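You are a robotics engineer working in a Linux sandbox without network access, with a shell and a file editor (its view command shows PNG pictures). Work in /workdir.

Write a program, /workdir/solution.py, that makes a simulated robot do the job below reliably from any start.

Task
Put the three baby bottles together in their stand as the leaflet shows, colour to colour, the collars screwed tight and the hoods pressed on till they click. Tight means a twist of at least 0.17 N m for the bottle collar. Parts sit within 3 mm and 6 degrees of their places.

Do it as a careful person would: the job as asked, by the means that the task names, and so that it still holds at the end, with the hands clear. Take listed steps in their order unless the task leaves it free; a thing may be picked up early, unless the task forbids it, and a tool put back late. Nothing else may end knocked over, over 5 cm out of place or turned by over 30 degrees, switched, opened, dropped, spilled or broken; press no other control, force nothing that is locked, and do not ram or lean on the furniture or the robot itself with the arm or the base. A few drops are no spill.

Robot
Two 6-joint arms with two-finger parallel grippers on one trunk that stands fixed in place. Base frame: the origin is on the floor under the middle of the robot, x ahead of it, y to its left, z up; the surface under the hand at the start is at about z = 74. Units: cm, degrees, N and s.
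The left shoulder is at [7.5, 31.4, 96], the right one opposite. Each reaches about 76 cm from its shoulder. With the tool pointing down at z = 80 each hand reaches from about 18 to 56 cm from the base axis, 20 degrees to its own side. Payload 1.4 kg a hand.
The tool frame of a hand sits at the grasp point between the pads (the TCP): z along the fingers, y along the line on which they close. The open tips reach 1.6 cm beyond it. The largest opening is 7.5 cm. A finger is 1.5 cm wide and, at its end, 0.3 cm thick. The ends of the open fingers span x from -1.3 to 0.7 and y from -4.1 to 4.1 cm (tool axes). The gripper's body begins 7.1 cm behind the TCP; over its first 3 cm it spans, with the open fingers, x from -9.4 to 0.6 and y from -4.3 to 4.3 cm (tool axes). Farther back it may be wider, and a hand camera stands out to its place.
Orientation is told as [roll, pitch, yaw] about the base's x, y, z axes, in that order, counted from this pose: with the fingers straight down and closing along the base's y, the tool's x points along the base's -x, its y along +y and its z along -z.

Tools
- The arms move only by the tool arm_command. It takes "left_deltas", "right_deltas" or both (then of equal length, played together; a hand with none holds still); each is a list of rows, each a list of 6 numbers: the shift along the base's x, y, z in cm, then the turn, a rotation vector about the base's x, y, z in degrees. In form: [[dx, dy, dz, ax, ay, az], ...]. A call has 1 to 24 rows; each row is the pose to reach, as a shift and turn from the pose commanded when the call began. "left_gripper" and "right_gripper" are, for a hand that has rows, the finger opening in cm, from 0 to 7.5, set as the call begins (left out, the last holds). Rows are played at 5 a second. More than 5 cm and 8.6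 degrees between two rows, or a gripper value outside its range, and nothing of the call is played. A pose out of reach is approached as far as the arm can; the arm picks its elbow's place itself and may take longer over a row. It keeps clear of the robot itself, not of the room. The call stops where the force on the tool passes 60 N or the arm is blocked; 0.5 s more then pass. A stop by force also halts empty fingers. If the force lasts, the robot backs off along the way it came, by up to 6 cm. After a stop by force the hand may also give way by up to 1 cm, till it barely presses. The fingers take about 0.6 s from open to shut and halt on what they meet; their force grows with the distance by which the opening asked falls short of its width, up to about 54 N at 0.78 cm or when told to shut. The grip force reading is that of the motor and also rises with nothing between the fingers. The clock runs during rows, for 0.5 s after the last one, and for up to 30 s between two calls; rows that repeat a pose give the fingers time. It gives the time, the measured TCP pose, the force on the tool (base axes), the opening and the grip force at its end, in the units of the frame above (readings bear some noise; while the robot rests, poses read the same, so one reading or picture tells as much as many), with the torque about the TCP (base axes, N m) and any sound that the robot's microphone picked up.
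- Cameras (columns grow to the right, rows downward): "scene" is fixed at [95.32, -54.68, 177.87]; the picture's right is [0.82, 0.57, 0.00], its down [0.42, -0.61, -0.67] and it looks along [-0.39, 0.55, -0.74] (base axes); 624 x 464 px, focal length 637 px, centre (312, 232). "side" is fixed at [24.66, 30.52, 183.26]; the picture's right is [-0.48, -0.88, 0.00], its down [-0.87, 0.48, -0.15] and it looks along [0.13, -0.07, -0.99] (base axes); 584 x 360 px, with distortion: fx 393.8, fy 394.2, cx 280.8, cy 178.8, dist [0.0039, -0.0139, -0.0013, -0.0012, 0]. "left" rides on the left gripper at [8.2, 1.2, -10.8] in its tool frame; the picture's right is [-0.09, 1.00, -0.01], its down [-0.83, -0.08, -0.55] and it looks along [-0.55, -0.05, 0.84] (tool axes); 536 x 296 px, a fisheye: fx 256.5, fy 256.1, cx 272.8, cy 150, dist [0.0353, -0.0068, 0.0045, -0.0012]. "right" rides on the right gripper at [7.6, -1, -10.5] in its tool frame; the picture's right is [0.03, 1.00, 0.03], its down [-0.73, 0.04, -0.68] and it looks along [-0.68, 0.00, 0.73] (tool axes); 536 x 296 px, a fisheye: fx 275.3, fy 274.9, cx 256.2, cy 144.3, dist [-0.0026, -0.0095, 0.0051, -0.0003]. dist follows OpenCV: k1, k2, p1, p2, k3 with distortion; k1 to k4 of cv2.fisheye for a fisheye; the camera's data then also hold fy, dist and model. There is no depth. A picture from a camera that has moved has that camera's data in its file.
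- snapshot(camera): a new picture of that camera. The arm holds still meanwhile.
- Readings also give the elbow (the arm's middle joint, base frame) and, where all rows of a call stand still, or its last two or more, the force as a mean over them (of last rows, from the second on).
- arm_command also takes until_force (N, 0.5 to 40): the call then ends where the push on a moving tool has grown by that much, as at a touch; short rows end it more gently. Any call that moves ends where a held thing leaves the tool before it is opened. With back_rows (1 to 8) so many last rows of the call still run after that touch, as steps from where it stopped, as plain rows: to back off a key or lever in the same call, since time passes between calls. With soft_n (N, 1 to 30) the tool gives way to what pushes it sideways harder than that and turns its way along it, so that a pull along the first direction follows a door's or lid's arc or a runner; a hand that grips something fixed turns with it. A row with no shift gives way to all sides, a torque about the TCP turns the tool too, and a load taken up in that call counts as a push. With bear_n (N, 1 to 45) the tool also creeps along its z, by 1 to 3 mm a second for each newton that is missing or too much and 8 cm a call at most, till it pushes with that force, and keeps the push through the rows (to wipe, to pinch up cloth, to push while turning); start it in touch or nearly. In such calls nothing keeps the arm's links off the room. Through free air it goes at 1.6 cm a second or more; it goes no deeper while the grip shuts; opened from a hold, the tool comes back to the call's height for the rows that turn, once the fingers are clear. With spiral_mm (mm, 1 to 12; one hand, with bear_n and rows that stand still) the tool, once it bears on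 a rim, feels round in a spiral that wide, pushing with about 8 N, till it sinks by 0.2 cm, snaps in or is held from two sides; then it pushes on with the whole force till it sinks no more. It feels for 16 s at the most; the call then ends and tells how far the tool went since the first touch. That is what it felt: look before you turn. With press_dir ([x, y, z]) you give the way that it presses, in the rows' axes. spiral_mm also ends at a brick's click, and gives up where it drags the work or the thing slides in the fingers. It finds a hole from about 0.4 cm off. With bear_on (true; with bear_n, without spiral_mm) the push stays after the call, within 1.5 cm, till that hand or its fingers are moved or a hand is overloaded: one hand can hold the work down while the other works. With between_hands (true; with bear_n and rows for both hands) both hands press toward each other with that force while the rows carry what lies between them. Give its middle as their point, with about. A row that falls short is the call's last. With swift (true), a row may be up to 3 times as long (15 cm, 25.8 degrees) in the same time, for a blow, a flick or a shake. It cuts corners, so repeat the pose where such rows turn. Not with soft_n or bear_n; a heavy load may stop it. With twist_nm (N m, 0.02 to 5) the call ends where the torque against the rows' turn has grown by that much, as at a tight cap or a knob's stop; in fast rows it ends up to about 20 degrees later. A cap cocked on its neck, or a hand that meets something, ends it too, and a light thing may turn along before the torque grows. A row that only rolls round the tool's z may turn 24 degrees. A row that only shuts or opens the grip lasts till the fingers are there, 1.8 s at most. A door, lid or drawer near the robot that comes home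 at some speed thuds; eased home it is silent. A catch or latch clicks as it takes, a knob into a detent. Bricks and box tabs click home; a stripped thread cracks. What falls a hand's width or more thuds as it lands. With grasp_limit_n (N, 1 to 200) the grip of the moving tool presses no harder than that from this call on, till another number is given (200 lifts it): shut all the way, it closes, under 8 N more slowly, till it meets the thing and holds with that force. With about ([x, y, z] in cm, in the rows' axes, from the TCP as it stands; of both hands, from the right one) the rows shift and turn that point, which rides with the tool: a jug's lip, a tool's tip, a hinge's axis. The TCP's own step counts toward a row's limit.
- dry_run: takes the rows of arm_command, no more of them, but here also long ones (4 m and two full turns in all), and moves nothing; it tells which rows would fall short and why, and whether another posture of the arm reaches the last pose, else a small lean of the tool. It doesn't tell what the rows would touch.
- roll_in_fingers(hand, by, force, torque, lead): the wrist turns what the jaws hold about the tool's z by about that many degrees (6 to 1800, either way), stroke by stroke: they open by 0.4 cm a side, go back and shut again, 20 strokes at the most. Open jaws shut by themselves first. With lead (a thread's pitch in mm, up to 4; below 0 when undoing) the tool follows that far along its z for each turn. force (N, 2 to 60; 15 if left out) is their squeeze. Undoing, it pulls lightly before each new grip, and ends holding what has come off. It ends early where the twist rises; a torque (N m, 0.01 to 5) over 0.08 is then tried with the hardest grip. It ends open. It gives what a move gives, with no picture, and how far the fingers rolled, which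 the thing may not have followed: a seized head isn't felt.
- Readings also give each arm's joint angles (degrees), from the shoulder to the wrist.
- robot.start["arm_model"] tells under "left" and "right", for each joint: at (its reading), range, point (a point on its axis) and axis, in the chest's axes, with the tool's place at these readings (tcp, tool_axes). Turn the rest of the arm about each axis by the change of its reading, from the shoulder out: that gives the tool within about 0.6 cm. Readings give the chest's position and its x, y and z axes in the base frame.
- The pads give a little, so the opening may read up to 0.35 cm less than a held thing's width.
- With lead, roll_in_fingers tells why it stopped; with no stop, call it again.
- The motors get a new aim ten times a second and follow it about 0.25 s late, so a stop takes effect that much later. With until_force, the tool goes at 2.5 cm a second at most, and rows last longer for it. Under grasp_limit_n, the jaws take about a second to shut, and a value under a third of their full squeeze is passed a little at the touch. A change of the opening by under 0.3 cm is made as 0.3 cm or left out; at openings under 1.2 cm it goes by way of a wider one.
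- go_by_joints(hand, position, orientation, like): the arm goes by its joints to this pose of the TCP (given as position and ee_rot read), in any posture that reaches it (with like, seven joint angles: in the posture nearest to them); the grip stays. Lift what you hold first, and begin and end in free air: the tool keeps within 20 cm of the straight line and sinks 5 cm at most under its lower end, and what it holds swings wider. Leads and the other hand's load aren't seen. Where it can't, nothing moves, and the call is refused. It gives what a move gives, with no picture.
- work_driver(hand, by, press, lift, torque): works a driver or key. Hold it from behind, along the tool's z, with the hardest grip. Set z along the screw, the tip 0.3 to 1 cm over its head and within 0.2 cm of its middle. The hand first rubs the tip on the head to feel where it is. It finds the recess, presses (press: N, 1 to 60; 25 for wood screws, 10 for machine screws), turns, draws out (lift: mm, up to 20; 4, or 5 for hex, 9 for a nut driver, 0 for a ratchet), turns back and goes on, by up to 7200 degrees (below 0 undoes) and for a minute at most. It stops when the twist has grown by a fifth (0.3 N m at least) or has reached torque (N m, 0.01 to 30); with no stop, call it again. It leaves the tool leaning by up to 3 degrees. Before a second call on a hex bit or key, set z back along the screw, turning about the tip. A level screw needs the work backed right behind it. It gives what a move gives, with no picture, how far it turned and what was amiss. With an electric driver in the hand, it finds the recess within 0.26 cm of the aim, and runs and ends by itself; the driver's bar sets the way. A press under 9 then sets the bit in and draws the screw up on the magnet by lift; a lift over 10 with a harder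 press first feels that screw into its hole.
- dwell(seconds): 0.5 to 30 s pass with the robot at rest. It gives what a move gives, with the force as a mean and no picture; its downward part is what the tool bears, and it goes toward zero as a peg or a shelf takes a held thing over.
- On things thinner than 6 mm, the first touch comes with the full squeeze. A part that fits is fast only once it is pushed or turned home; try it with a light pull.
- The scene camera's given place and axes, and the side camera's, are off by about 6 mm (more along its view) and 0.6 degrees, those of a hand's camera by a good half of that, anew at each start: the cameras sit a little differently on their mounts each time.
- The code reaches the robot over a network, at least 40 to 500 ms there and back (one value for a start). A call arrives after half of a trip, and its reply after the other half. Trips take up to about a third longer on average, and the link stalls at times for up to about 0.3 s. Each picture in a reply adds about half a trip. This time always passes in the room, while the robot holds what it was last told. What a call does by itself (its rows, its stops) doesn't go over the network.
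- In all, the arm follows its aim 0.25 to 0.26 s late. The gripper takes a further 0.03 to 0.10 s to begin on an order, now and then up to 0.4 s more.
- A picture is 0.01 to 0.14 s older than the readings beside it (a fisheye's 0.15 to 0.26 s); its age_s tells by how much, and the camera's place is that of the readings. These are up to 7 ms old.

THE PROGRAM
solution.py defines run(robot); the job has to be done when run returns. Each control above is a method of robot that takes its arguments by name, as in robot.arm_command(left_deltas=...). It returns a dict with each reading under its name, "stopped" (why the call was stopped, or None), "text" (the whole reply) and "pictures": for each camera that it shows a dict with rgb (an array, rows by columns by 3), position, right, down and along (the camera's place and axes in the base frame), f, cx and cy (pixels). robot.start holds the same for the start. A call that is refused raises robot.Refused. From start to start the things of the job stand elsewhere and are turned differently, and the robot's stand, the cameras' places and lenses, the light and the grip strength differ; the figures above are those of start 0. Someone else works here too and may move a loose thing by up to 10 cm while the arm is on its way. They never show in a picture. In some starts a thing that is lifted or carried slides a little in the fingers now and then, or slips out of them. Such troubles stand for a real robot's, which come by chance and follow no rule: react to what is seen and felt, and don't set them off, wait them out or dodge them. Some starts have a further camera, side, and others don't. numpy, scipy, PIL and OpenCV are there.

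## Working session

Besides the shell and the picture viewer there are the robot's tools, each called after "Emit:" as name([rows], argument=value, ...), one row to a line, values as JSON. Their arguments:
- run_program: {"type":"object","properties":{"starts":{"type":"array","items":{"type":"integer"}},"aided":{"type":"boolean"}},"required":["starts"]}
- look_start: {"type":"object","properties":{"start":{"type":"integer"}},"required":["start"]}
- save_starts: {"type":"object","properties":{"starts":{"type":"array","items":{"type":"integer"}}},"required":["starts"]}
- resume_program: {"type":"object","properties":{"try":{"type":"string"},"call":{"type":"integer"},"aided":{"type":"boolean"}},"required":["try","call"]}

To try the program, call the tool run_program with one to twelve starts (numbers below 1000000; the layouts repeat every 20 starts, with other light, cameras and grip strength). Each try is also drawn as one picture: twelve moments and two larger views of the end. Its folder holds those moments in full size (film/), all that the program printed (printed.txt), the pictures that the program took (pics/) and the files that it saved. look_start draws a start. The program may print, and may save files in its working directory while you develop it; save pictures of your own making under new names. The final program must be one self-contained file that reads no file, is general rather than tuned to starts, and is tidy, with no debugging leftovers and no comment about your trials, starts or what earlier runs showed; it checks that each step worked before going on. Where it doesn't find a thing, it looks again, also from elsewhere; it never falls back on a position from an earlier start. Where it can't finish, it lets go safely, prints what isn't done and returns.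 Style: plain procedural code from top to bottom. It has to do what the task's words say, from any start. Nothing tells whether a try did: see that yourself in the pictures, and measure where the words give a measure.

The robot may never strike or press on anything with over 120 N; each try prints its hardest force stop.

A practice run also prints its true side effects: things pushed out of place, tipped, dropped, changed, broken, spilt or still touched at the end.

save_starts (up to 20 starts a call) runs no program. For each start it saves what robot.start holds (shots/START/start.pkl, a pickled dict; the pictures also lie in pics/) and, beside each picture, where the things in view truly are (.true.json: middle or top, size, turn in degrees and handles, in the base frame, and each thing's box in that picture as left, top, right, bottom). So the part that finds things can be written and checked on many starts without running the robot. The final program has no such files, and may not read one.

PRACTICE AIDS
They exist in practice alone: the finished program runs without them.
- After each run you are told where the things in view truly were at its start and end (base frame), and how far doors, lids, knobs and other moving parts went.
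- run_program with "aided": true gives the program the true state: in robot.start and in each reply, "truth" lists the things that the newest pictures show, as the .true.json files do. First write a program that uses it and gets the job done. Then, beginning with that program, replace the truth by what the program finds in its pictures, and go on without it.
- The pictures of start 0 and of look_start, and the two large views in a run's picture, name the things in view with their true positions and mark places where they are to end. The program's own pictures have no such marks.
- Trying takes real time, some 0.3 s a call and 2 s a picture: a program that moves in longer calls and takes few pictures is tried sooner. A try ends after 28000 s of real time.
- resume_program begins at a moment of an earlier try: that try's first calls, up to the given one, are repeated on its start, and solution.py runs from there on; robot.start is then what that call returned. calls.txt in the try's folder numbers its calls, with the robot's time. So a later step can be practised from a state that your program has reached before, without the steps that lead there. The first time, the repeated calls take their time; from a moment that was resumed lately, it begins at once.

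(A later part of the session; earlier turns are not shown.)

```bash
cd /workdir && cat src/f_plan.py src/g_work.py
```

```text
# ================================================================ keeping clear

def world_pose(thing):
    """A thing's origin and axes in the table frame, whether or not it is held."""
    if thing["holder"] is None:
        return thing["at"], thing["axes"]
    point, axes = hand_pose(thing["holder"])
    return point + axes @ thing["at"], axes @ thing["axes"]


def held_by(hand):
    return [thing for thing in THINGS if thing["holder"] == hand]


def among(thing, things):
    return any(thing is other for other in things)


def hand_points(hand, opening):
    """Points all over the fingers, the gripper's body and the camera, in the tool frame."""
    depths = np.array([1.55, 0.8, 0, -0.8, -1.6, -2.6, -3.7, -4.9, -6.15])
    sections = zip(depths, *(np.interp(-depths, -FINGER[:, 0], FINGER[:, k]) for k in (1, 2, 3)))
    fingers = [[x, side * (opening / 2 + y), z] for z, far, *faces in sections
               for x in np.linspace(far, FINGER_BACK, int(3 - 0.6 * far)) for y in faces for side in (-1, 1)]
    body = itertools.product(np.linspace(-9.4, FINGER_BACK, 7), np.linspace(-4.5, 4.5, 7), [-7])
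    wrist = itertools.product(np.linspace(-9.4, FINGER_BACK, 5), (-5.5, -2, 2, 5.5), (-9.5, -12))
    camera = ARM[hand]["mount"][0] + list(itertools.product((-4, -1.5, 1.7), (-1.7, 1.7), (-2, 1.2)))
    return np.vstack([fingers, list(body), list(wrist), camera])


def load_points(hand):
    """Points all over what the hand holds, in the tool frame."""
    rings = [thing["at"] + circle(radius, height, 9)[0] @ thing["axes"].T
             for thing in held_by(hand) for radius, bottom, top in SOLID[thing["kind"]]
             for height in np.arange(bottom, top, 2.0)]
    return np.vstack(rings + [np.zeros((0, 3))])


def hand_boxes(hand):
    """The room that a hand takes up, as boxes."""
    pose, camera = hand_pose(hand), ARM[hand]["mount"][0]
    return [(*pose, camera - 2, camera + 2), (*pose, np.array([-9.4, -6, -22]), np.array([FINGER_BACK, 6, -4])),
            (*pose, np.array([-5, -4.8, -4]), np.array([FINGER_BACK, 4.8, FINGER[0, 0]]))]


def distances(hand, cloud, ignore=(), boxes=()):
    """How far points in the table frame are from the boxes and from the parts that the hand doesn't hold."""
    least = np.full(cloud.shape[:-1], np.inf)
    for origin, axes, low, high in [*BOXES.values(), *((np.zeros(3), np.eye(3), *box) for box in BODY), *boxes]:
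        local = (cloud - origin) @ axes
        least = np.minimum(least, np.maximum(low - local, local - high).max(-1))
    for thing in THINGS:
        if thing["shown"] and thing["kind"] in SOLID and thing["holder"] != hand and not among(thing, ignore):
            origin, axes = world_pose(thing)
            x, y, z = np.moveaxis((cloud - origin) @ axes, -1, 0)
            for radius, bottom, top in SOLID[thing["kind"]]:
                least = np.minimum(least, np.max([np.hypot(x, y) - radius, bottom - z, z - top], axis=0))
    return least


def room(hand, poses, points, ignore=(), boxes=()):
    """For each pose, the least gap around points that ride on the hand.

    The fingertips may come closer to what lies below them than the rest may.
    """
    cloud = np.array([point + points @ axes.T for point, axes in poses])
    cloud[..., 2] += np.clip(points[:, 2] - 0.4, 0, 1.1) * (points[:, 2] <= FINGER[0, 0])
    return np.minimum(distances(hand, cloud, ignore, boxes), cloud[..., 2]).min(1)


def travel(hand, point, axes, opening=None):
    """Go to a pose in free air by the lowest way that keeps clear of everything."""
    arm, start, goal = ARM[hand], hand_pose(hand), (point, axes)
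    points = np.vstack([hand_points(hand, max(opening or 0, jaw_width(hand))), load_points(hand)])
    if joints_for(hand, point, axes) is None:
        raise Trouble("the %s hand cannot reach a pose" % hand)
    ways = []
    for swivel_first, pull, height in itertools.product((False, True), (0, 10), (0, 9, 13, 17, 20, 23, 26, 29, 32)):
        up, down = (climb(hand, end, max(0, height - end[0][2]), 3.0, pull) for end in (start, goal))
        up = up[1:] or [arm["q"]]
        across = [np.r_[down[-1][0], up[-1][1:]], down[-1]] if swivel_first else down[-1:]
        path = up + in_rows(hand, across, 4.0, up[-1]) + down[-2::-1]
        poses = [true_hand(hand, arm["cal"], q, weight_torques(hand, q), 0.0)
                 for q in [arm["q"]] + in_rows(hand, path, 1.5, arm["q"])]
        gaps = room(hand, poses, points, boxes=hand_boxes(OTHER[hand]))
        track = np.array([pose[0][:2] for pose in poses])
        wanted = np.min([gaps[end] - 0.2 + 0.4 * np.linalg.norm(track - track[end], axis=1)
                         for end in (0, -1)], axis=0)
        ways.append(((gaps - np.minimum(wanted, 1.8)).min(), path))
        if ways[-1][0] >= 0:
            break
    spare, path = max(ways, key=lambda way: way[0], default=(-np.inf, None))
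    if spare < -1.0:
        raise Trouble("the %s hand has no clear way" % hand)
    follow(hand, path, opening)


def high_pose(hand, swivel, reach, pitch, twist, height=23):
    point = SHOULDER[hand] * [1, 1, 0] + about(2, np.radians(swivel)) @ [reach, 0, height]
    return point, tool_axes(*np.radians([swivel + twist, pitch]))


def park(hand):
    """Take a hand out of the other one's way."""
    point, axes = high_pose(hand, *PARK[hand])
    if np.linalg.norm(hand_pose(hand)[0] - point) > 4:
        travel(hand, point, axes)


# ================================================================ choosing poses

def swing(start, end):
    """The smallest rotation that takes one direction to another."""
    normal = np.cross(start, end)
    return turn(unit(normal) * np.arctan2(np.linalg.norm(normal), start @ end))


def hand_yaw(hand):
    axes = hand_pose(hand)[1]
    return np.arctan2(-axes[0, 1], axes[1, 1])


def grasp_pose(thing, yaw, pitch):
    """The hand's pose that has the fingertips at their height on a part."""
    axes, along = tool_axes(yaw, pitch), thing["axes"][:, 2]
    corners = np.array([[x, 0, FINGER[0, 0]] for x in (FINGER[0, 1], FINGER_BACK)])
    drop = -((corners - PAD) @ axes.T @ along).min()
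    height = DEEP_GRIP if thing["kind"] == "collar" and rides(thing) else GRIP[thing["kind"]][0]
    return thing["at"] + (height + drop) * along - axes @ PAD, axes


def grip_of(thing, pose):
    """How a thing that stands free would sit in a hand at this pose."""
    return {"kind": thing["kind"], "at": (thing["at"] - pose[0]) @ pose[1], "axes": pose[1].T @ thing["axes"]}


def grip_pitch(grip):
    """The hand's pitch that has the held part upright."""
    return np.arctan2(-grip["axes"][0, 2], -grip["axes"][2, 2])


def carry_pose(grip, at, yaw, tilt=0):
    """The hand's pose that has the held part at this place, upright or with its top tilted forward."""
    axes = tool_axes(0, grip_pitch(grip))
    axes = about(2, yaw) @ about(1, tilt) @ swing(axes @ grip["axes"][:, 2], UP) @ axes
    return at - axes @ grip["at"], axes


def pose_cost(hand, pose, lift, points, ignore):
    """How awkward it is to work at a pose and rise from it; infinite if it can't be done."""
    ends = [pose, (pose[0] + lift * UP, pose[1])]
    joints = [joints_for(hand, *end, 0.1) for end in ends]
    if any(q is None for q in joints):
        return np.inf
    gap = room(hand, ends, points, ignore).min()
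    if gap < 0.3:
        return np.inf
    stretch = max(0, np.radians(55) - min(q[2] for q in joints))
    return abs(joints[0][4]) + abs(joints[0][5]) + 30 * stretch ** 2 + 4 * max(0, 1.3 - gap)


def yaw_costs(hand, grip, at, lift, ignore=(), tilt=0):
    """The hand's yaws around a place, and the cost of having the held part there at each."""
    yaws = bearing(hand, at) + np.radians(np.arange(-105, 106, 15))
    points = hand_points(hand, GRIP[grip["kind"]][2])
    return yaws, np.array([pose_cost(hand, carry_pose(grip, at, yaw, tilt), lift, points, ignore) for yaw in yaws])


def widest_sweep(yaws, costs):
    """The ends of the longest unbroken run of easy yaws."""
    runs = [[yaw for yaw, _ in run] for easy, run in
            itertools.groupby(zip(yaws, costs), lambda pair: pair[1] < min(costs.min() + 1.3, 99)) if easy]
    best = max(runs, key=len, default=[0])
    return best[0], best[-1]


def tried(yaws, earlier):
    """A cost on the yaws that lie near those of earlier attempts."""
    return sum(np.exp(-((yaws - yaw) / 0.35) ** 2) for yaw in earlier)


def grasps(hand, thing, most_pitch, least_pitch=-10):
    """The ways to take a thing with a grip's pitch between these degrees: per pitch of the hand, the cost and the best yaw."""
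    kind, along = thing["kind"], thing["axes"][:, 2]
    points = hand_points(hand, GRIP[kind][2])
    yaws = bearing(hand, thing["at"]) + np.radians(np.arange(-105, 106, 15))
    if abs(along[2]) < 0.8:  # the jaws have to go across a part that lies
        yaws = np.arctan2(along[1], along[0]) + np.array([0, np.pi])
    if kind == "vent":  # or else they would shut on its flange
        most_pitch, least_pitch = min(most_pitch, 100), max(least_pitch, -42)
    stacked = [other for other in THINGS if np.linalg.norm((other["at"] - thing["at"])[:2]) < 1.5
               and not (kind == "bottle" and rides(other))]
    for pitch in np.radians(np.arange(-10 if along[2] > 0.8 else -42, 59, 4)):
        costs = np.full(len(yaws), np.inf)
        for k, pose in enumerate(grasp_pose(thing, yaw, pitch) for yaw in yaws):
            lean = grip_pitch(grip_of(thing, pose))
            if least_pitch - 2 < np.degrees(lean) < most_pitch + 2:
                costs[k] = (pose_cost(hand, pose, lift_height(thing), points, stacked) + tried(yaws[k], thing["grasp_yaws"])
                            + 5 * abs(lean - np.radians(10)) + 3 * (lean < 0.07))
        if costs.min() < np.inf:
            yield costs.min(), yaws[costs.argmin()], pitch


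def easy_to_take(hands, thing, most_pitch):
    """Whether one of the hands can still take a thing once the bottles are in the stand."""
    BOXES["bottles"] = (*BOXES["stand"][:2], np.array([-11, -2.6, 0]), np.array([11, 2.6, 18]))
    easy = any(grasp for hand in hands for grasp in grasps(hand, thing, most_pitch))
    del BOXES["bottles"]
    return easy


def lift_height(thing):
    """How far the hand goes straight down to take a thing, and straight up with it."""
    return {"bottle": 6.5, "vent": 9.8, "teat": 4.5, "collar": 3.5, "hood": 5.0}[thing["kind"]]


# ================================================================ taking and setting down

def name(thing):
    return "the %s %s" % (thing["colour"], thing["kind"])


def the_stand():
    return next(thing for thing in THINGS if thing["kind"] == "stand")


def placed_parts():
    return [thing for stack in STACKS.values() for thing in stack]


def rides(thing):
    """Whether a part is on a bottle, and so goes wherever that goes."""
    return thing["kind"] != "bottle" and among(thing, placed_parts())


def loose_parts():
    return [thing for thing in THINGS
            if thing["kind"] != "stand" and not rides(thing) and (thing["kind"], thing["colour"]) not in DONE]


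def lost_things():
    return [thing for thing in THINGS if not thing["shown"] and not rides(thing)]


def seat(colour, kind):
    """Where a part belongs: over the hole of that colour, in line with the parts already there."""
    stand = the_stand()
    hole = stand["at"] + stand["axes"][:, 0] * stand["holes"][colour]
    below = [thing for thing in STACKS[colour] if not thing["holder"] and kind not in ("bottle", thing["kind"])]
    tops = [thing["at"] + thing["axes"][:, 2] * (SEAT["vent"] - SEAT[thing["kind"]]) for thing in below]
    centre = hole if not tops else np.mean(tops[1:], axis=0) if kind == "collar" else tops[-1]
    return np.r_[centre[:2], SEAT[kind]]


def over_seat(thing):
    return world_pose(thing)[0][2] - SEAT[thing["kind"]]


def restack(colour):
    """Take the parts of a hole to stand upright in it again, wherever its play has left them."""
    stack, hole = STACKS[colour], seat(colour, "bottle")
    for thing in stack:
        raised_by = max(0, 0.42 - thing.get("turned", THREAD) * THREAD_LEAD)
        put_thing(thing, np.r_[hole[:2], SEAT[thing["kind"]] + raised_by], np.eye(3),
                  [0.05, 0.05, 0.12 if raised_by else 0.05, 0.008, 0.008, 0])
    loosen(stack, hole, [0.13, 0.13, 0.02, 0.006, 0.006, 0])
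    jostle(0.05)


def jostle(amount):
    """Allow for the stand having been pushed by about this much, with all that is in it."""
    things = [the_stand()] + [thing for thing in placed_parts() if not thing["holder"]]
    loosen(things, the_stand()["at"], [amount, amount, 0, 0, 0, 0.06 * amount])


def note_grip(hand, thing):
    """From now on a part rides with the hand, whose jaws have centred it."""
    grip = grip_of(thing, hand_pose(hand))
    along = grip["axes"][:, 2]
    put_whole(thing, grip["at"] * [1, 0, 1], swing(along, unit(along * [1, 0, 1])) @ grip["axes"],
              [0.1, 0.08, 0.1, 0.012, 0.02, 0.012], hand)
    thing.update(usual=0.75, width=0)


def take_hold(hand, thing, yaw, pitch):
    """From close by: put the open jaws around a part and shut them on it."""
    _, width, _, force = GRIP[thing["kind"]]
    go(hand, *grasp_pose(thing, yaw, pitch), speed=1.5)
    look(hand)
    if thing["seen"] is False and not thing.get("crooked"):
        raise Trouble("%s is not between the jaws" % name(thing))
    settle(hand, *grasp_pose(thing, yaw, pitch), 0.15)
    set_jaws(hand, 0, force)
    thing["crooked"] = False
    if not 0.5 * width < jaw_width(hand) < width + 0.4:
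        raise Trouble("the jaws did not shut on %s" % name(thing))
    note_grip(hand, thing)
    if not still_held(hand, thing):
        lose(thing)
        raise Trouble("%s is not in the jaws" % name(thing))


def lose(thing, astray=True):
    """Note that a thing's place isn't known, where it was last taken to be, and whether it may have fallen."""
    for each in with_riders(thing):
        each.update(at=world_pose(each)[0], axes=np.eye(3), holder=None, shown=False, astray=astray)


def still_held(hand, thing):
    """Look at what the hand holds, and find it anew if it has slid in the fingers."""
    if jaw_width(hand) < EMPTY:
        return False
    if thing["kind"] in SOFT and abs(jaw_width(hand) - thing["width"]) > 0.15:
        thing.update(width=jaw_width(hand), softness=0.05,
                     squash=np.clip((jaw_width(hand) + 0.08) / GRIP[thing["kind"]][1], 0.65, 0.98))
    loosen(held_by(hand), PAD, [0.01, 0.01, 0.03, 0.002, 0.005, 0], grip_axes(thing))
    shot = look(hand)
    if thing["seen"] is None and not thing["match"]:  # something hides it, so only the jaws can tell
        return True
    there = (thing["seen"] and thing["match"] > thing["usual"] - 0.1) or find_in_hand(shot, thing) or thing["seen"]
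    thing["usual"] = thing["match"]
    return there


def leave_crooked(thing, colour):
    """Take a part to lie somehow on its place, from where it has to be picked up again."""
    put_thing(thing, seat(colour, thing["kind"]) + 0.3 * UP, np.eye(3), [0.2, 0.2, 0.2, 0.01, 0.01, 0])
< truncated lines 329-424 >
...tles would be in the way of."""
    for thing in THINGS:
        if thing["shown"] and thing["kind"] in SMALL and not easy_to_take(HANDS, thing, 46):
            bring_nearer(thing)


def seat_yaws(thing, grip, colour):
    """The left hand's yaws and their costs for putting a part in its place in this grip."""
    return yaw_costs("left", grip, seat(colour, thing["kind"]), WAY_DOWN[thing["kind"]][0], STACKS[colour] + [thing])


def pitch_limit(thing, colour):
    """The most that the hand may lean with a part, in degrees: the usual limit, or more if its place is too far for that."""
    pitches = np.arange(MOST_PITCH[thing["kind"]], 59, 4)
    upright = {**thing, "axes": np.eye(3)}
    costs = np.array([seat_yaws(thing, grip_of(upright, grasp_pose(upright, 0, pitch)), colour)[1].min()
                      for pitch in np.radians(pitches)])
    return pitches[np.argmax(costs <= costs.min() + 1)]


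def fetch(thing, colour):
    """Get a part into the left hand, in a grip with which it can go to its place."""
    kind = thing["kind"]
    if not thing["shown"]:
        raise Trouble("%s cannot be found" % name(thing))
    if thing["holder"] == "left" and seat_yaws(thing, thing, colour)[1].min() < np.inf:
        return
    if thing["holder"]:
        put_down(thing["holder"], thing)
    if thing.get("crooked") and kind in SMALL:
        bring_nearer(thing)  # on the table it comes upright
    for _ in range(5):
        choices = []
        for cost, yaw, pitch in grasps("left", thing, pitch_limit(thing, colour)):
            yaws, costs = seat_yaws(thing, grip_of(thing, grasp_pose(thing, yaw, pitch)), colour)
            if kind == "collar":
                cost += 3 * max(0, 1.6 - np.ptp(widest_sweep(yaws, costs)))
            choices.append((cost + costs.min(), yaw, pitch))
        cost, yaw, pitch = min(choices, default=(np.inf, 0, 0))
        if cost < np.inf:
            return pick("left", thing, yaw, pitch)
        bring_nearer(thing)
    raise Trouble("%s cannot be brought within reach" % name(thing))


def check_stand():
    """While the stand is empty it may have been moved. If the last picture didn't show it well, have it looked for once."""
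    stand = the_stand()
    stand["doubted"] = not placed_parts() and stand["match"] < 0.7 and not stand.get("doubted")
    if stand["doubted"]:
        stand["shown"] = False
        raise Trouble("the stand does not show where it was")


def seat_pose(thing, colour, height, ahead=0):
    """The left hand's pose that has its part this high over its place, at the yaw chosen last."""
    yaw = thing["seat_yaws"][-1]
    return carry_pose(thing, seat(colour, thing["kind"]) + about(2, yaw) @ [ahead, 0, height], yaw)


def arrive(thing, colour):
    """Carry the left hand's part to over its place, and see that the place is ready for it."""
    kind, height = thing["kind"], WAY_DOWN[thing["kind"]][0]
    yaws, costs = seat_yaws(thing, thing, colour)
    if costs.min() == np.inf:
        raise Trouble("%s cannot go to its place in this grip" % name(thing))
    yaw = yaws[np.argmin(costs + 0.6 * tried(yaws, thing["seat_yaws"]))]
    thing["seat_yaws"].append(yaw)
    if kind != "bottle":
        restack(colour)
    if kind != "bottle" and grip_pitch(thing) > np.radians(17):  # a flat view tells little of depth, so look from aside too
        aside = yaws[np.argmin(costs - 4 * np.minimum(np.abs(yaws - yaw), 1.1))]
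        travel("left", *carry_pose(thing, seat(colour, kind) + height * UP, aside))
        check_hold("left", thing)
    travel("left", *seat_pose(thing, colour, height))
    check_hold("left", thing)
    check_stand()
    if kind == "collar" and not STACKS[colour][-1]["seen"]:
        check_seated(STACKS[colour][-1], colour)
        go("left", *seat_pose(thing, colour, height))
    settle("left", *seat_pose(thing, colour, height), 0.25, thing["at"])


def ease_in(thing, colour, rim, ahead):
    """Centre the left hand's part by the camera over a rim, sink it past that by the shoulder alone, and go on down."""
    _, centred, entered, last = WAY_DOWN[thing["kind"]]
    go("left", *swung_up("left", *seat_pose(thing, colour, rim + 0.3, ahead), 0.6), speed=1.2)
    for count in range(4):
        check_hold("left", thing)
        point, axes = swung_up("left", *seat_pose(thing, colour, rim, ahead), 0.6)
        if count and np.linalg.norm((point + axes @ thing["at"] - world_pose(thing)[0]) * [1, 1, 0.5]) < 0.12:
            break
        settle("left", point, axes, 0.08, thing["at"])
    point, axes = swung_up("left", *seat_pose(thing, colour, rim, ahead), entered - centred)
    try:
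        if thing["kind"] == "teat":
            set_jaws("left", ROUND_TEAT)
        settle("left", point, axes, 0.11, thing["at"], SHOULDER_ONLY)
    except Trouble:
        if thing["kind"] != "teat":  # held so lightly, a teat may drop the last few millimetres
            raise
    if rim + entered - centred > last + 0.1:
        trail = 0.12 if thing["kind"] == "bottle" else 0  # on a long way down the elbow trails
        go("left", *seat_pose(thing, colour, last, ahead + trail), speed=0.7)


def went_down(thing, colour):
    """Whether the left hand's part has passed all rims. A collar needs a turn for that, and a hood a light push."""
    kind = thing["kind"]
    if kind in ("bottle", "vent"):
        check_hold("left", thing)
    elif kind == "collar" and over_seat(thing) < WAY_DOWN[kind][1] - 0.1:
        thing["turned"] = 0
        stroke(thing, colour)
    elif kind == "hood":
        press_till_click((3, 7))
    return over_seat(thing) < STUCK[kind] or (kind == "hood" and LINK["clicked"])


def lower(thing, colour):
    """Bring the left hand's part down in its place. Where it meets a rim, aim a little aside."""
    kind = thing["kind"]
    first, rim = WAY_DOWN[kind][:2]
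    arrive(thing, colour)
    for ahead in -ASIDE if kind == "bottle" else ASIDE:
        ease_in(thing, colour, rim, ahead)
        if went_down(thing, colour):
            return
        if kind not in SMALL:
            rim = over_seat(thing)
        jostle(0.1)
    rise("left", first - over_seat(thing))
    raise Trouble("%s does not go down" % name(thing))


def let_go(thing, colour):
    """Open the left hand on a part that is in its place."""
    set_jaws("left", GRIP[thing["kind"]][2])
    if not among(thing, STACKS[colour]):
        STACKS[colour].append(thing)
    restack(colour)
    if thing["kind"] == "bottle":
        jostle(0.2)


def unseat(thing, colour):
    """Count the top part of a hole as loose again."""
    STACKS[colour].pop()
    DONE.discard((thing["kind"], colour))
    leave_crooked(thing, colour)


def check_seated(thing, colour):
    """Rise from a part that was let go, and see whether it sits as it should; if not, it counts as loose again."""
    top = STACKS[colour][-1]
    for height in (min(lift_height(thing) + 1, 6.5), 1.5, -3):
        rise("left", height)
        loosen([top], top["at"], [0.1, 0.1, 0.05, 0.04, 0.04, 0])
        look("left")
        sits = (top["seen"] and np.abs(top["at"] - seat(colour, top["kind"])).max() < 0.4
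                and top["axes"][2, 2] > np.cos(np.radians(7)))
        restack(colour)
        if sits:
            thing["seat_yaws"] = []
            return
    if thing is top:
        unseat(thing, colour)
    raise Trouble("%s does not sit in its place" % name(thing))


# ================================================================ collars and hoods

def collar_sweep(collar, colour):
    """Where the held collar turns on its bottle, and the least and the greatest yaw of the hand there."""
    at = np.r_[seat(colour, "collar")[:2], world_pose(collar)[0][2]]
    return (at, *widest_sweep(*yaw_costs("left", collar, at, 0, STACKS[colour])))


def wind_back(thing, at, high):
    """The left arm's joints as it turns counterclockwise, up to this yaw, about its part at this place."""
    path = [joints_for("left", *carry_pose(thing, at, yaw)) for yaw in np.arange(hand_yaw("left"), high, np.radians(7))]
    return [q for q in path if q is not None]


def stroke(collar, colour):
    """Turn the held collar clockwise as far as the hand can, bearing down on it."""
    at, low, _ = collar_sweep(collar, colour)
    path = [joints_for("left", *carry_pose(collar, at, yaw)) for yaw in np.arange(hand_yaw("left"), low, -np.radians(6))]
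    path = list(itertools.takewhile(lambda q: q is not None, path))
    play_aims("left", in_rows("left", [bearing_down("left", q, 8) for q in path], 2.0))
    press("left", 0)
    collar["turned"] += 6 * len(path)


def take_collar(collar, colour):
    """Take hold of a collar that is on its bottle, with the hand wound back for a stroke."""
    restack(colour)
    loosen(STACKS[colour], seat(colour, "bottle"), [0.1, 0.1, 0.5, 0.03, 0.03, 0])
    _, _, pitch = min(grasps("left", collar, pitch_limit(collar, colour)), default=(0, 0, 0.5))
    grip = grip_of(collar, grasp_pose(collar, 0, pitch))
    reach_for("left", collar, widest_sweep(*seat_yaws(collar, grip, colour))[1], pitch)


def screw_down(collar, colour):
    """Run the held collar down its thread, stroke by stroke, till the bottle turns with it."""
    for _ in range(18):
        if collar["turned"] > THREAD:
            return
        (at, _, high), pitch = collar_sweep(collar, colour), grip_pitch(collar)
        back = wind_back(collar, at, high)
        let_go(collar, colour)
        follow("left", back)
        take_hold("left", collar, high, pitch)
        stroke(collar, colour)
    raise Trouble("%s does not take its thread" % name(collar))


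def brace_pose(foot, back):
    """The right hand's level pose, so far back from having its jaws deep around a bottle whose foot is here."""
    axes = tool_axes(bearing("right", foot), np.pi / 2)
    return foot + 3.5 * UP + (0.3 - back) * axes[:, 2], axes


def meeting_place(bottle):
    """Where both hands can work on the bottle in the left one: its foot, and the left hand's sweep."""
    points, choices = hand_points("right", 7.5), []
    for foot in map(np.array, itertools.product(range(26, 42, 3), range(6, 34, 4), (10.0, 13.0, 16.0))):
        cost = sum(pose_cost("right", brace_pose(foot, back), 0, points, held_by("left")) for back in (0, 7))
        if cost < np.inf and distances("left", foot[None])[0] > 5:
            cost += sum(2 * (np.linalg.norm(foot - spot) < 5) for spot in bottle["spots"])
            choices.append((cost + np.linalg.norm(foot - [30, 20, 10]) / 10, len(choices), foot))
    for _, _, foot in sorted(choices):
        low, high = widest_sweep(*yaw_costs("left", bottle, foot, 0))
        if high - low > 1.0:
            bottle["spots"].append(foot)
            return foot, low, high
    raise Trouble("there is no room for both hands at %s" % name(bottle))


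def twist(bottle, low):
    """Turn the left hand about the bottle in short steps. True once the twist is that of a tight collar."""
    point, axes = hand_pose("left")
    centre, along = world_pose(bottle)
    angle, most, felt = 0, hand_yaw("left") - low, 0
    while angle < most:
        angle += np.radians(3.5 if felt < 0.25 else 1.2)
        spin = turn(-angle * along[:, 2])
        q = joints_for("left", centre + spin @ (point - centre), spin @ axes)
        if q is None:
            break
        play_aims("left", in_rows("left", [q] * 3, 2.0))
        felt = wrench("left")[5]
        if felt > TIGHT:
            take_reading(LINK["robot"].dwell(seconds=1.0))
            if wrench("left")[5] > TIGHT - 0.08:
                return True
    return False


def lift_by_collar(collar, colour):
    """Lift a bottle out of its hole by the collar that the left hand holds."""
    stack = STACKS[colour]
    for thing in stack[:3]:
        put_thing(thing, collar["at"] + collar["axes"][:, 2] * (SEAT[thing["kind"]] - SEAT["collar"]),
                  collar["axes"], [0.03, 0.03, 0.05, 0.003, 0.003, 0.003], "left")
    loosen(stack, PAD, [0.03, 0.03, 0.03, 0.02, 0.02, 0.02])
    DONE.discard(("bottle", colour))
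    rise("left", WAY_DOWN["bottle"][0])
    check_hold("left", collar)
    if not still_held("left", stack[0]):
        stack.pop()
        restack(colour)
        DONE.add(("bottle", colour))
        DONE.discard(("collar", colour))
        raise Trouble("%s has not taken its thread" % name(collar))


def tighten(collar, colour):
    """The bottle spins in its hole, so the right hand holds it in the air against the left one's twist."""
    bottle = STACKS[colour][0]
    foot, low, high = meeting_place(bottle)
    travel("left", *carry_pose(bottle, foot, 0.7 * low + 0.3 * high))
    check_hold("left", bottle)
    travel("right", *brace_pose(foot, 7), 7.5)
    try:
        follow("left", wind_back(bottle, foot, high))
        check_hold("left", bottle)
        go("left", *carry_pose(bottle, foot, high), within=0.2, lever=bottle["at"])
        settle("right", *brace_pose(world_pose(bottle)[0], 7), 0.2)
        go("right", *brace_pose(world_pose(bottle)[0], 0), speed=1.5, within=0.15)
        for _ in range(7):
            set_jaws("right", 0, 35)
            if not 3.9 < jaw_width("right") < 5.4:
                raise Trouble("the right hand did not shut on %s" % name(bottle))
            tight = twist(bottle, low)
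            press("left", 0)
            if tight:
                DONE.add(("collar", colour))
                return
            set_jaws("right", 7.5)
            follow("left", wind_back(bottle, foot, high))
        raise Trouble("%s did not come tight" % name(collar))
    finally:
        set_jaws("right", 7.5)
        go("right", *brace_pose(foot, 7), speed=2.0)
        park("right")


def press_till_click(forces):
    """Press with one force after another, till there is a click or the hand finds nothing to press on."""
    lowest = hand_pose("left")[0][2] - 1.5
    for force in forces:
        if not LINK["clicked"] and hand_pose("left")[0][2] > lowest - 0.03 * force:
            press("left", force)
    press("left", 0)


def press_home(hood, colour):
    """Press on the hood's top with the fingertips, harder and harder, till it clicks."""
    top, tip, points = hood["at"] + PROFILE["hood"][-1, 1] * UP, np.array([0.5, 0, FINGER[0, 0]]), hand_points("left", 2.0)
    poses = [(top - axes @ tip, axes) for axes in
             (tool_axes(bearing("left", top), pitch) for pitch in np.radians(np.arange(10, 50, 4)))]
    costs = [pose_cost("left", pose, 2, points, STACKS[colour]) + k / 3 for k, pose in enumerate(poses)]
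    point, axes = poses[np.argmin(costs)]
    travel("left", point + 1.2 * UP, axes)
    set_jaws("left", 2.0)
    go("left", point + 0.3 * UP, axes, within=0.12)
    press_till_click((4, 8, 13, 18, 24, 30, 36, 42, 48, 54))
    go("left", point + 2 * UP, axes, speed=1.0)
    set_jaws("left", GRIP["hood"][2])
    restack(colour)
    if not LINK["clicked"]:
        check_seated(hood, colour)
        raise Trouble("%s did not click" % name(hood))
```

```bash
cd /workdir && sed -n 108,215p src/g_work.py; cat src/h_job.py
```

```text
def leave_crooked(thing, colour):
    """Take a part to lie somehow on its place, from where it has to be picked up again."""
    put_thing(thing, seat(colour, thing["kind"]) + 0.3 * UP, np.eye(3), [0.2, 0.2, 0.2, 0.01, 0.01, 0])
    thing["crooked"] = True


def check_hold(hand, thing):
    """Make sure that a part is still held. If it has slipped out, it is lost, or it lies on the place below."""
    if still_held(hand, thing) or jaw_width(hand) > EMPTY:
        return
    for each in held_by(hand):
        lose(each)
        for colour in [] if rides(each) else COLOURS:
            if np.linalg.norm((each["at"] - seat(colour, "bottle"))[:2]) < 1.3:
                leave_crooked(each, colour)
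    raise Trouble("%s has slipped out" % name(thing))


def reach_for(hand, thing, yaw, pitch):
    """Go to a part, see that it and its neighbours are still there, and take hold of it."""
    park(OTHER[hand])
    thing["grasp_yaws"].append(yaw)
    point, axes = grasp_pose(thing, yaw, pitch)
    back = (6.5 if thing["kind"] == "bottle" else 4.5) * unit(UP - axes[:, 2])
    ARM[hand]["open"] = GRIP[thing["kind"]][2]
    travel(hand, point + back, axes, ARM[hand]["open"])
    look(hand)
    for other in [] if thing.get("crooked") else [thing] + loose_parts():
        if other["seen"] is False and np.linalg.norm(other["at"] - thing["at"]) < 16:
            raise Trouble("%s is not where it was" % name(other))
    point, axes = grasp_pose(thing, yaw, pitch)
    settle(hand, point + back, axes, 0.35)
    take_hold(hand, thing, yaw, pitch)


def pick(hand, thing, yaw, pitch):
    reach_for(hand, thing, yaw, pitch)
    rise(hand, lift_height(thing))
    check_hold(hand, thing)
    thing["grasp_yaws"] = []


def free_spot(hand, thing, stance, tilt):
    """A free spot and a yaw to let the held part go at this tilt, so that the left hand can go on with it; or None."""
    spots = np.array([[x, y, rest_height(thing["kind"], tilt)] for x in range(29, 48, 2) for y in range(-16, 58, 2)])
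    free = distances(hand, spots * [1, 1, 0] + UP)
    costs = (np.maximum(np.linalg.norm((spots - SHOULDER["left"])[:, :2], axis=1) - 44, 0) / 3
             + np.maximum(7 - free, 0) + np.linalg.norm(spots - world_pose(thing)[0], axis=1) / 30)
    costs += sum(2 * (np.linalg.norm(spots - spot, axis=1) < 3) for spot in thing["spots"])
    choices, load = [], load_points(hand)
    for k in [k for k in np.argsort(costs) if free[k] > 3.8]:
        if len({choice[1] for choice in choices}) < 30:
            yaws, hand_costs = yaw_costs(hand, thing, spots[k], lift_height(thing), tilt=tilt)
            choices += [(costs[k] + cost, k, yaw) for yaw, cost in zip(yaws, hand_costs) if cost < np.inf]
    for _, k, yaw in sorted(choices):
        point, axes = carry_pose(thing, spots[k], yaw, tilt)
        resting = {**thing, "at": spots[k] * [1, 1, 0] + rest_height(thing["kind"], stance) * UP,
                   "axes": about(2, yaw) @ about(1, stance)}
        if (distances(hand, point + load @ axes.T).min() > 1.2
                and easy_to_take(["left"], resting, max(22, np.degrees(abs(stance)) - 32))):
            return spots[k], yaw
    return None


def put_down(hand, thing):
    """Set the held part on the table, as near to upright as its grip allows."""
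    kind = thing["kind"]
    for degrees in itertools.product(STANCES[kind], LEANS[kind]):
        stance, tilt = np.copysign(np.radians(np.cumsum(degrees)), grip_pitch(thing))
        choice = free_spot(hand, thing, stance, tilt)
        if choice:
            break
    else:
        raise Trouble("there is no free spot for %s" % name(thing))
    spot, yaw = choice
    thing["spots"].append(spot)
    travel(hand, *carry_pose(thing, spot + 2.5 * UP, yaw, tilt))
    check_hold(hand, thing)
    go(hand, *carry_pose(thing, spot, yaw, tilt), speed=1.0)
    at, spread = world_pose(thing)[0], 0.2 + abs(tilt - stance)
    set_jaws(hand, GRIP[kind][2])
    put_whole(thing, np.r_[at[:2], rest_height(kind, stance)], about(2, yaw) @ about(1, stance),
              [spread, spread, 0.01, 0.002, 0.002, 0.08])
    rise(hand, lift_height(thing))
    look(hand)


def bring_nearer(thing):
    """Move a part to where the left hand takes it with ease; one that has fallen over is turned toward upright."""
    choices = [(*grasp, hand) for hand in HANDS for grasp in grasps(hand, thing, 180, -180)]
    if not choices:
        raise Trouble("%s is out of reach" % name(thing))
    _, yaw, pitch, hand = min(choices)
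    pick(hand, thing, yaw, pitch)
    put_down(hand, thing)


def clear_behind_stand():
    """Bring nearer the small parts that the bottles would be in the way of."""
    for thing in THINGS:
        if thing["shown"] and thing["kind"] in SMALL and not easy_to_take(HANDS, thing, 46):
            bring_nearer(thing)


def seat_yaws(thing, grip, colour):
    """The left hand's yaws and their costs for putting a part in its place in this grip."""

# ================================================================ the job

def survey():
    """Pictures of the table from the high poses of both hands, swung a little differently each time."""
    aside = (0, 7, -7, 3, -3, 10, -10)[LINK["surveys"] % 7]
    LINK["surveys"] += 1
    shots = []
    for hand in HANDS:
        park(OTHER[hand])
        for swivel, *rest in SURVEY[hand]:
            pose = high_pose(hand, swivel + aside, *rest)
            if joints_for(hand, *pose) is not None:
                travel(hand, *pose, None if held_by(hand) else 7.5)
                shots.append(take_shot(hand))
    return shots


def find_all():
    """Look over the table till the place of every thing is known, three times at the most."""
    if not placed_parts():
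        the_stand()["shown"] = False
    for _ in range(3):
        shots = survey()
        for thing, votes in zip(THINGS, review(shots)):
            if votes <= 0 and among(thing, loose_parts()) and thing["shown"] and not thing["holder"]:
                lose(thing, thing["axes"][2, 2] < 0.8)
        find_lost(shots)
        if not lost_things():
            return
    if not the_stand()["shown"]:
        raise Trouble("the stand cannot be found")


def next_part(kind, colour):
    """The part of that kind for a bottle; of the teats, which are all alike, the one at hand or the nearest."""
    fitting = [thing for thing in STACKS[colour] + loose_parts() if thing["kind"] == kind and thing["colour"] in (colour, "tan")]
    return min(fitting, key=lambda thing: (not among(thing, STACKS[colour]), not thing["holder"], not thing.get("crooked"),
                                           np.linalg.norm(thing["at"] - SHOULDER["left"])))


def fit_collar(collar, colour):
    if among(collar, STACKS[colour]):
        if not collar["holder"]:
            take_collar(collar, colour)
        stroke(collar, colour)
    else:
        fetch(collar, colour)
        lower(collar, colour)
        STACKS[colour].append(collar)
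    screw_down(collar, colour)
    lift_by_collar(collar, colour)
    tighten(collar, colour)


def fit_hood(hood, colour):
    """Set a hood on lightly, since it would tilt between the pads under a hard push, and then press it home."""
    if not among(hood, STACKS[colour]):
        fetch(hood, colour)
        lower(hood, colour)
        let_go(hood, colour)
        if LINK["clicked"]:
            rise("left", lift_height(hood))
        else:
            check_seated(hood, colour)
    if not LINK["clicked"]:
        press_home(hood, colour)


def fit_loosely(thing, colour):
    """Set a bottle, a vent or a teat in its place. One that was let go there but not seen to sit well is set anew."""
    if among(thing, STACKS[colour][-1:]) and thing["shown"] and not thing["holder"]:
        unseat(thing, colour)
    fetch(thing, colour)
    lower(thing, colour)
    let_go(thing, colour)
    check_seated(thing, colour)


def fit_part(kind, colour):
    """Do one of the leaflet's steps for one bottle, from wherever an earlier go at it has left off."""
    thing = next_part(kind, colour)
    if kind == "collar":
        fit_collar(thing, colour)
    elif kind == "hood":
        fit_hood(thing, colour)
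    else:
        fit_loosely(thing, colour)
    DONE.add((kind, colour))
    LINK["clicked"] = False


def free_hand(hand):
    """See what a hand holds; if it is empty, get it open and up."""
    point, axes = hand_pose(hand)
    if held_by(hand):
        check_hold(hand, held_by(hand)[0])
    elif point[2] < 21:
        set_jaws(hand, ARM[hand]["open"])
        if axes[2, 2] < -0.4:
            rise(hand, 22 - point[2])
        park(hand)


def steps_left():
    return [(kind, colour) for kind in SEAT for colour in COLOURS if (kind, colour) not in DONE]


def work():
    """Go on with the job from the present state of things."""
    for hand in HANDS:
        free_hand(hand)
    if not the_stand()["shown"] or not any(thing["holder"] or thing.get("crooked") for thing in THINGS):
        find_all()
    for hand in HANDS:
        if held_by(hand) and not among(next_part(*steps_left()[0]), held_by(hand)):
            put_down(hand, held_by(hand)[0])
    if not placed_parts() and not any(thing["holder"] for thing in THINGS):
        clear_behind_stand()
    while steps_left():
        fit_part(*steps_left()[0])


def withdraw(hand):
    """Set down whatever a hand still holds, and take it clear."""
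    for _ in range(4):
        try:
            if steps_left():
                free_hand(hand)
            for thing in held_by(hand)[:1]:
                put_down(hand, next((each for each in held_by(hand) if each["kind"] == "bottle"), thing))
            return park(hand)
        except (Trouble, LINK["robot"].Refused) as trouble:
            print("The %s hand is not clear: %s." % (hand, trouble))


def run(robot):
    begin(robot)
    for hand in HANDS:
        observe_fingers(take_shot(hand))
    failed = []
    while steps_left() and failed.count(steps_left()[0]) < 9:
        try:
            work()
        except (Trouble, robot.Refused) as trouble:
            print("Trying again: %s." % trouble)
            failed += steps_left()[:1]
    for hand in HANDS:
        withdraw(hand)
    for kind, colour in steps_left():
        print("Not done: the %s of the %s bottle." % (kind, colour))
```

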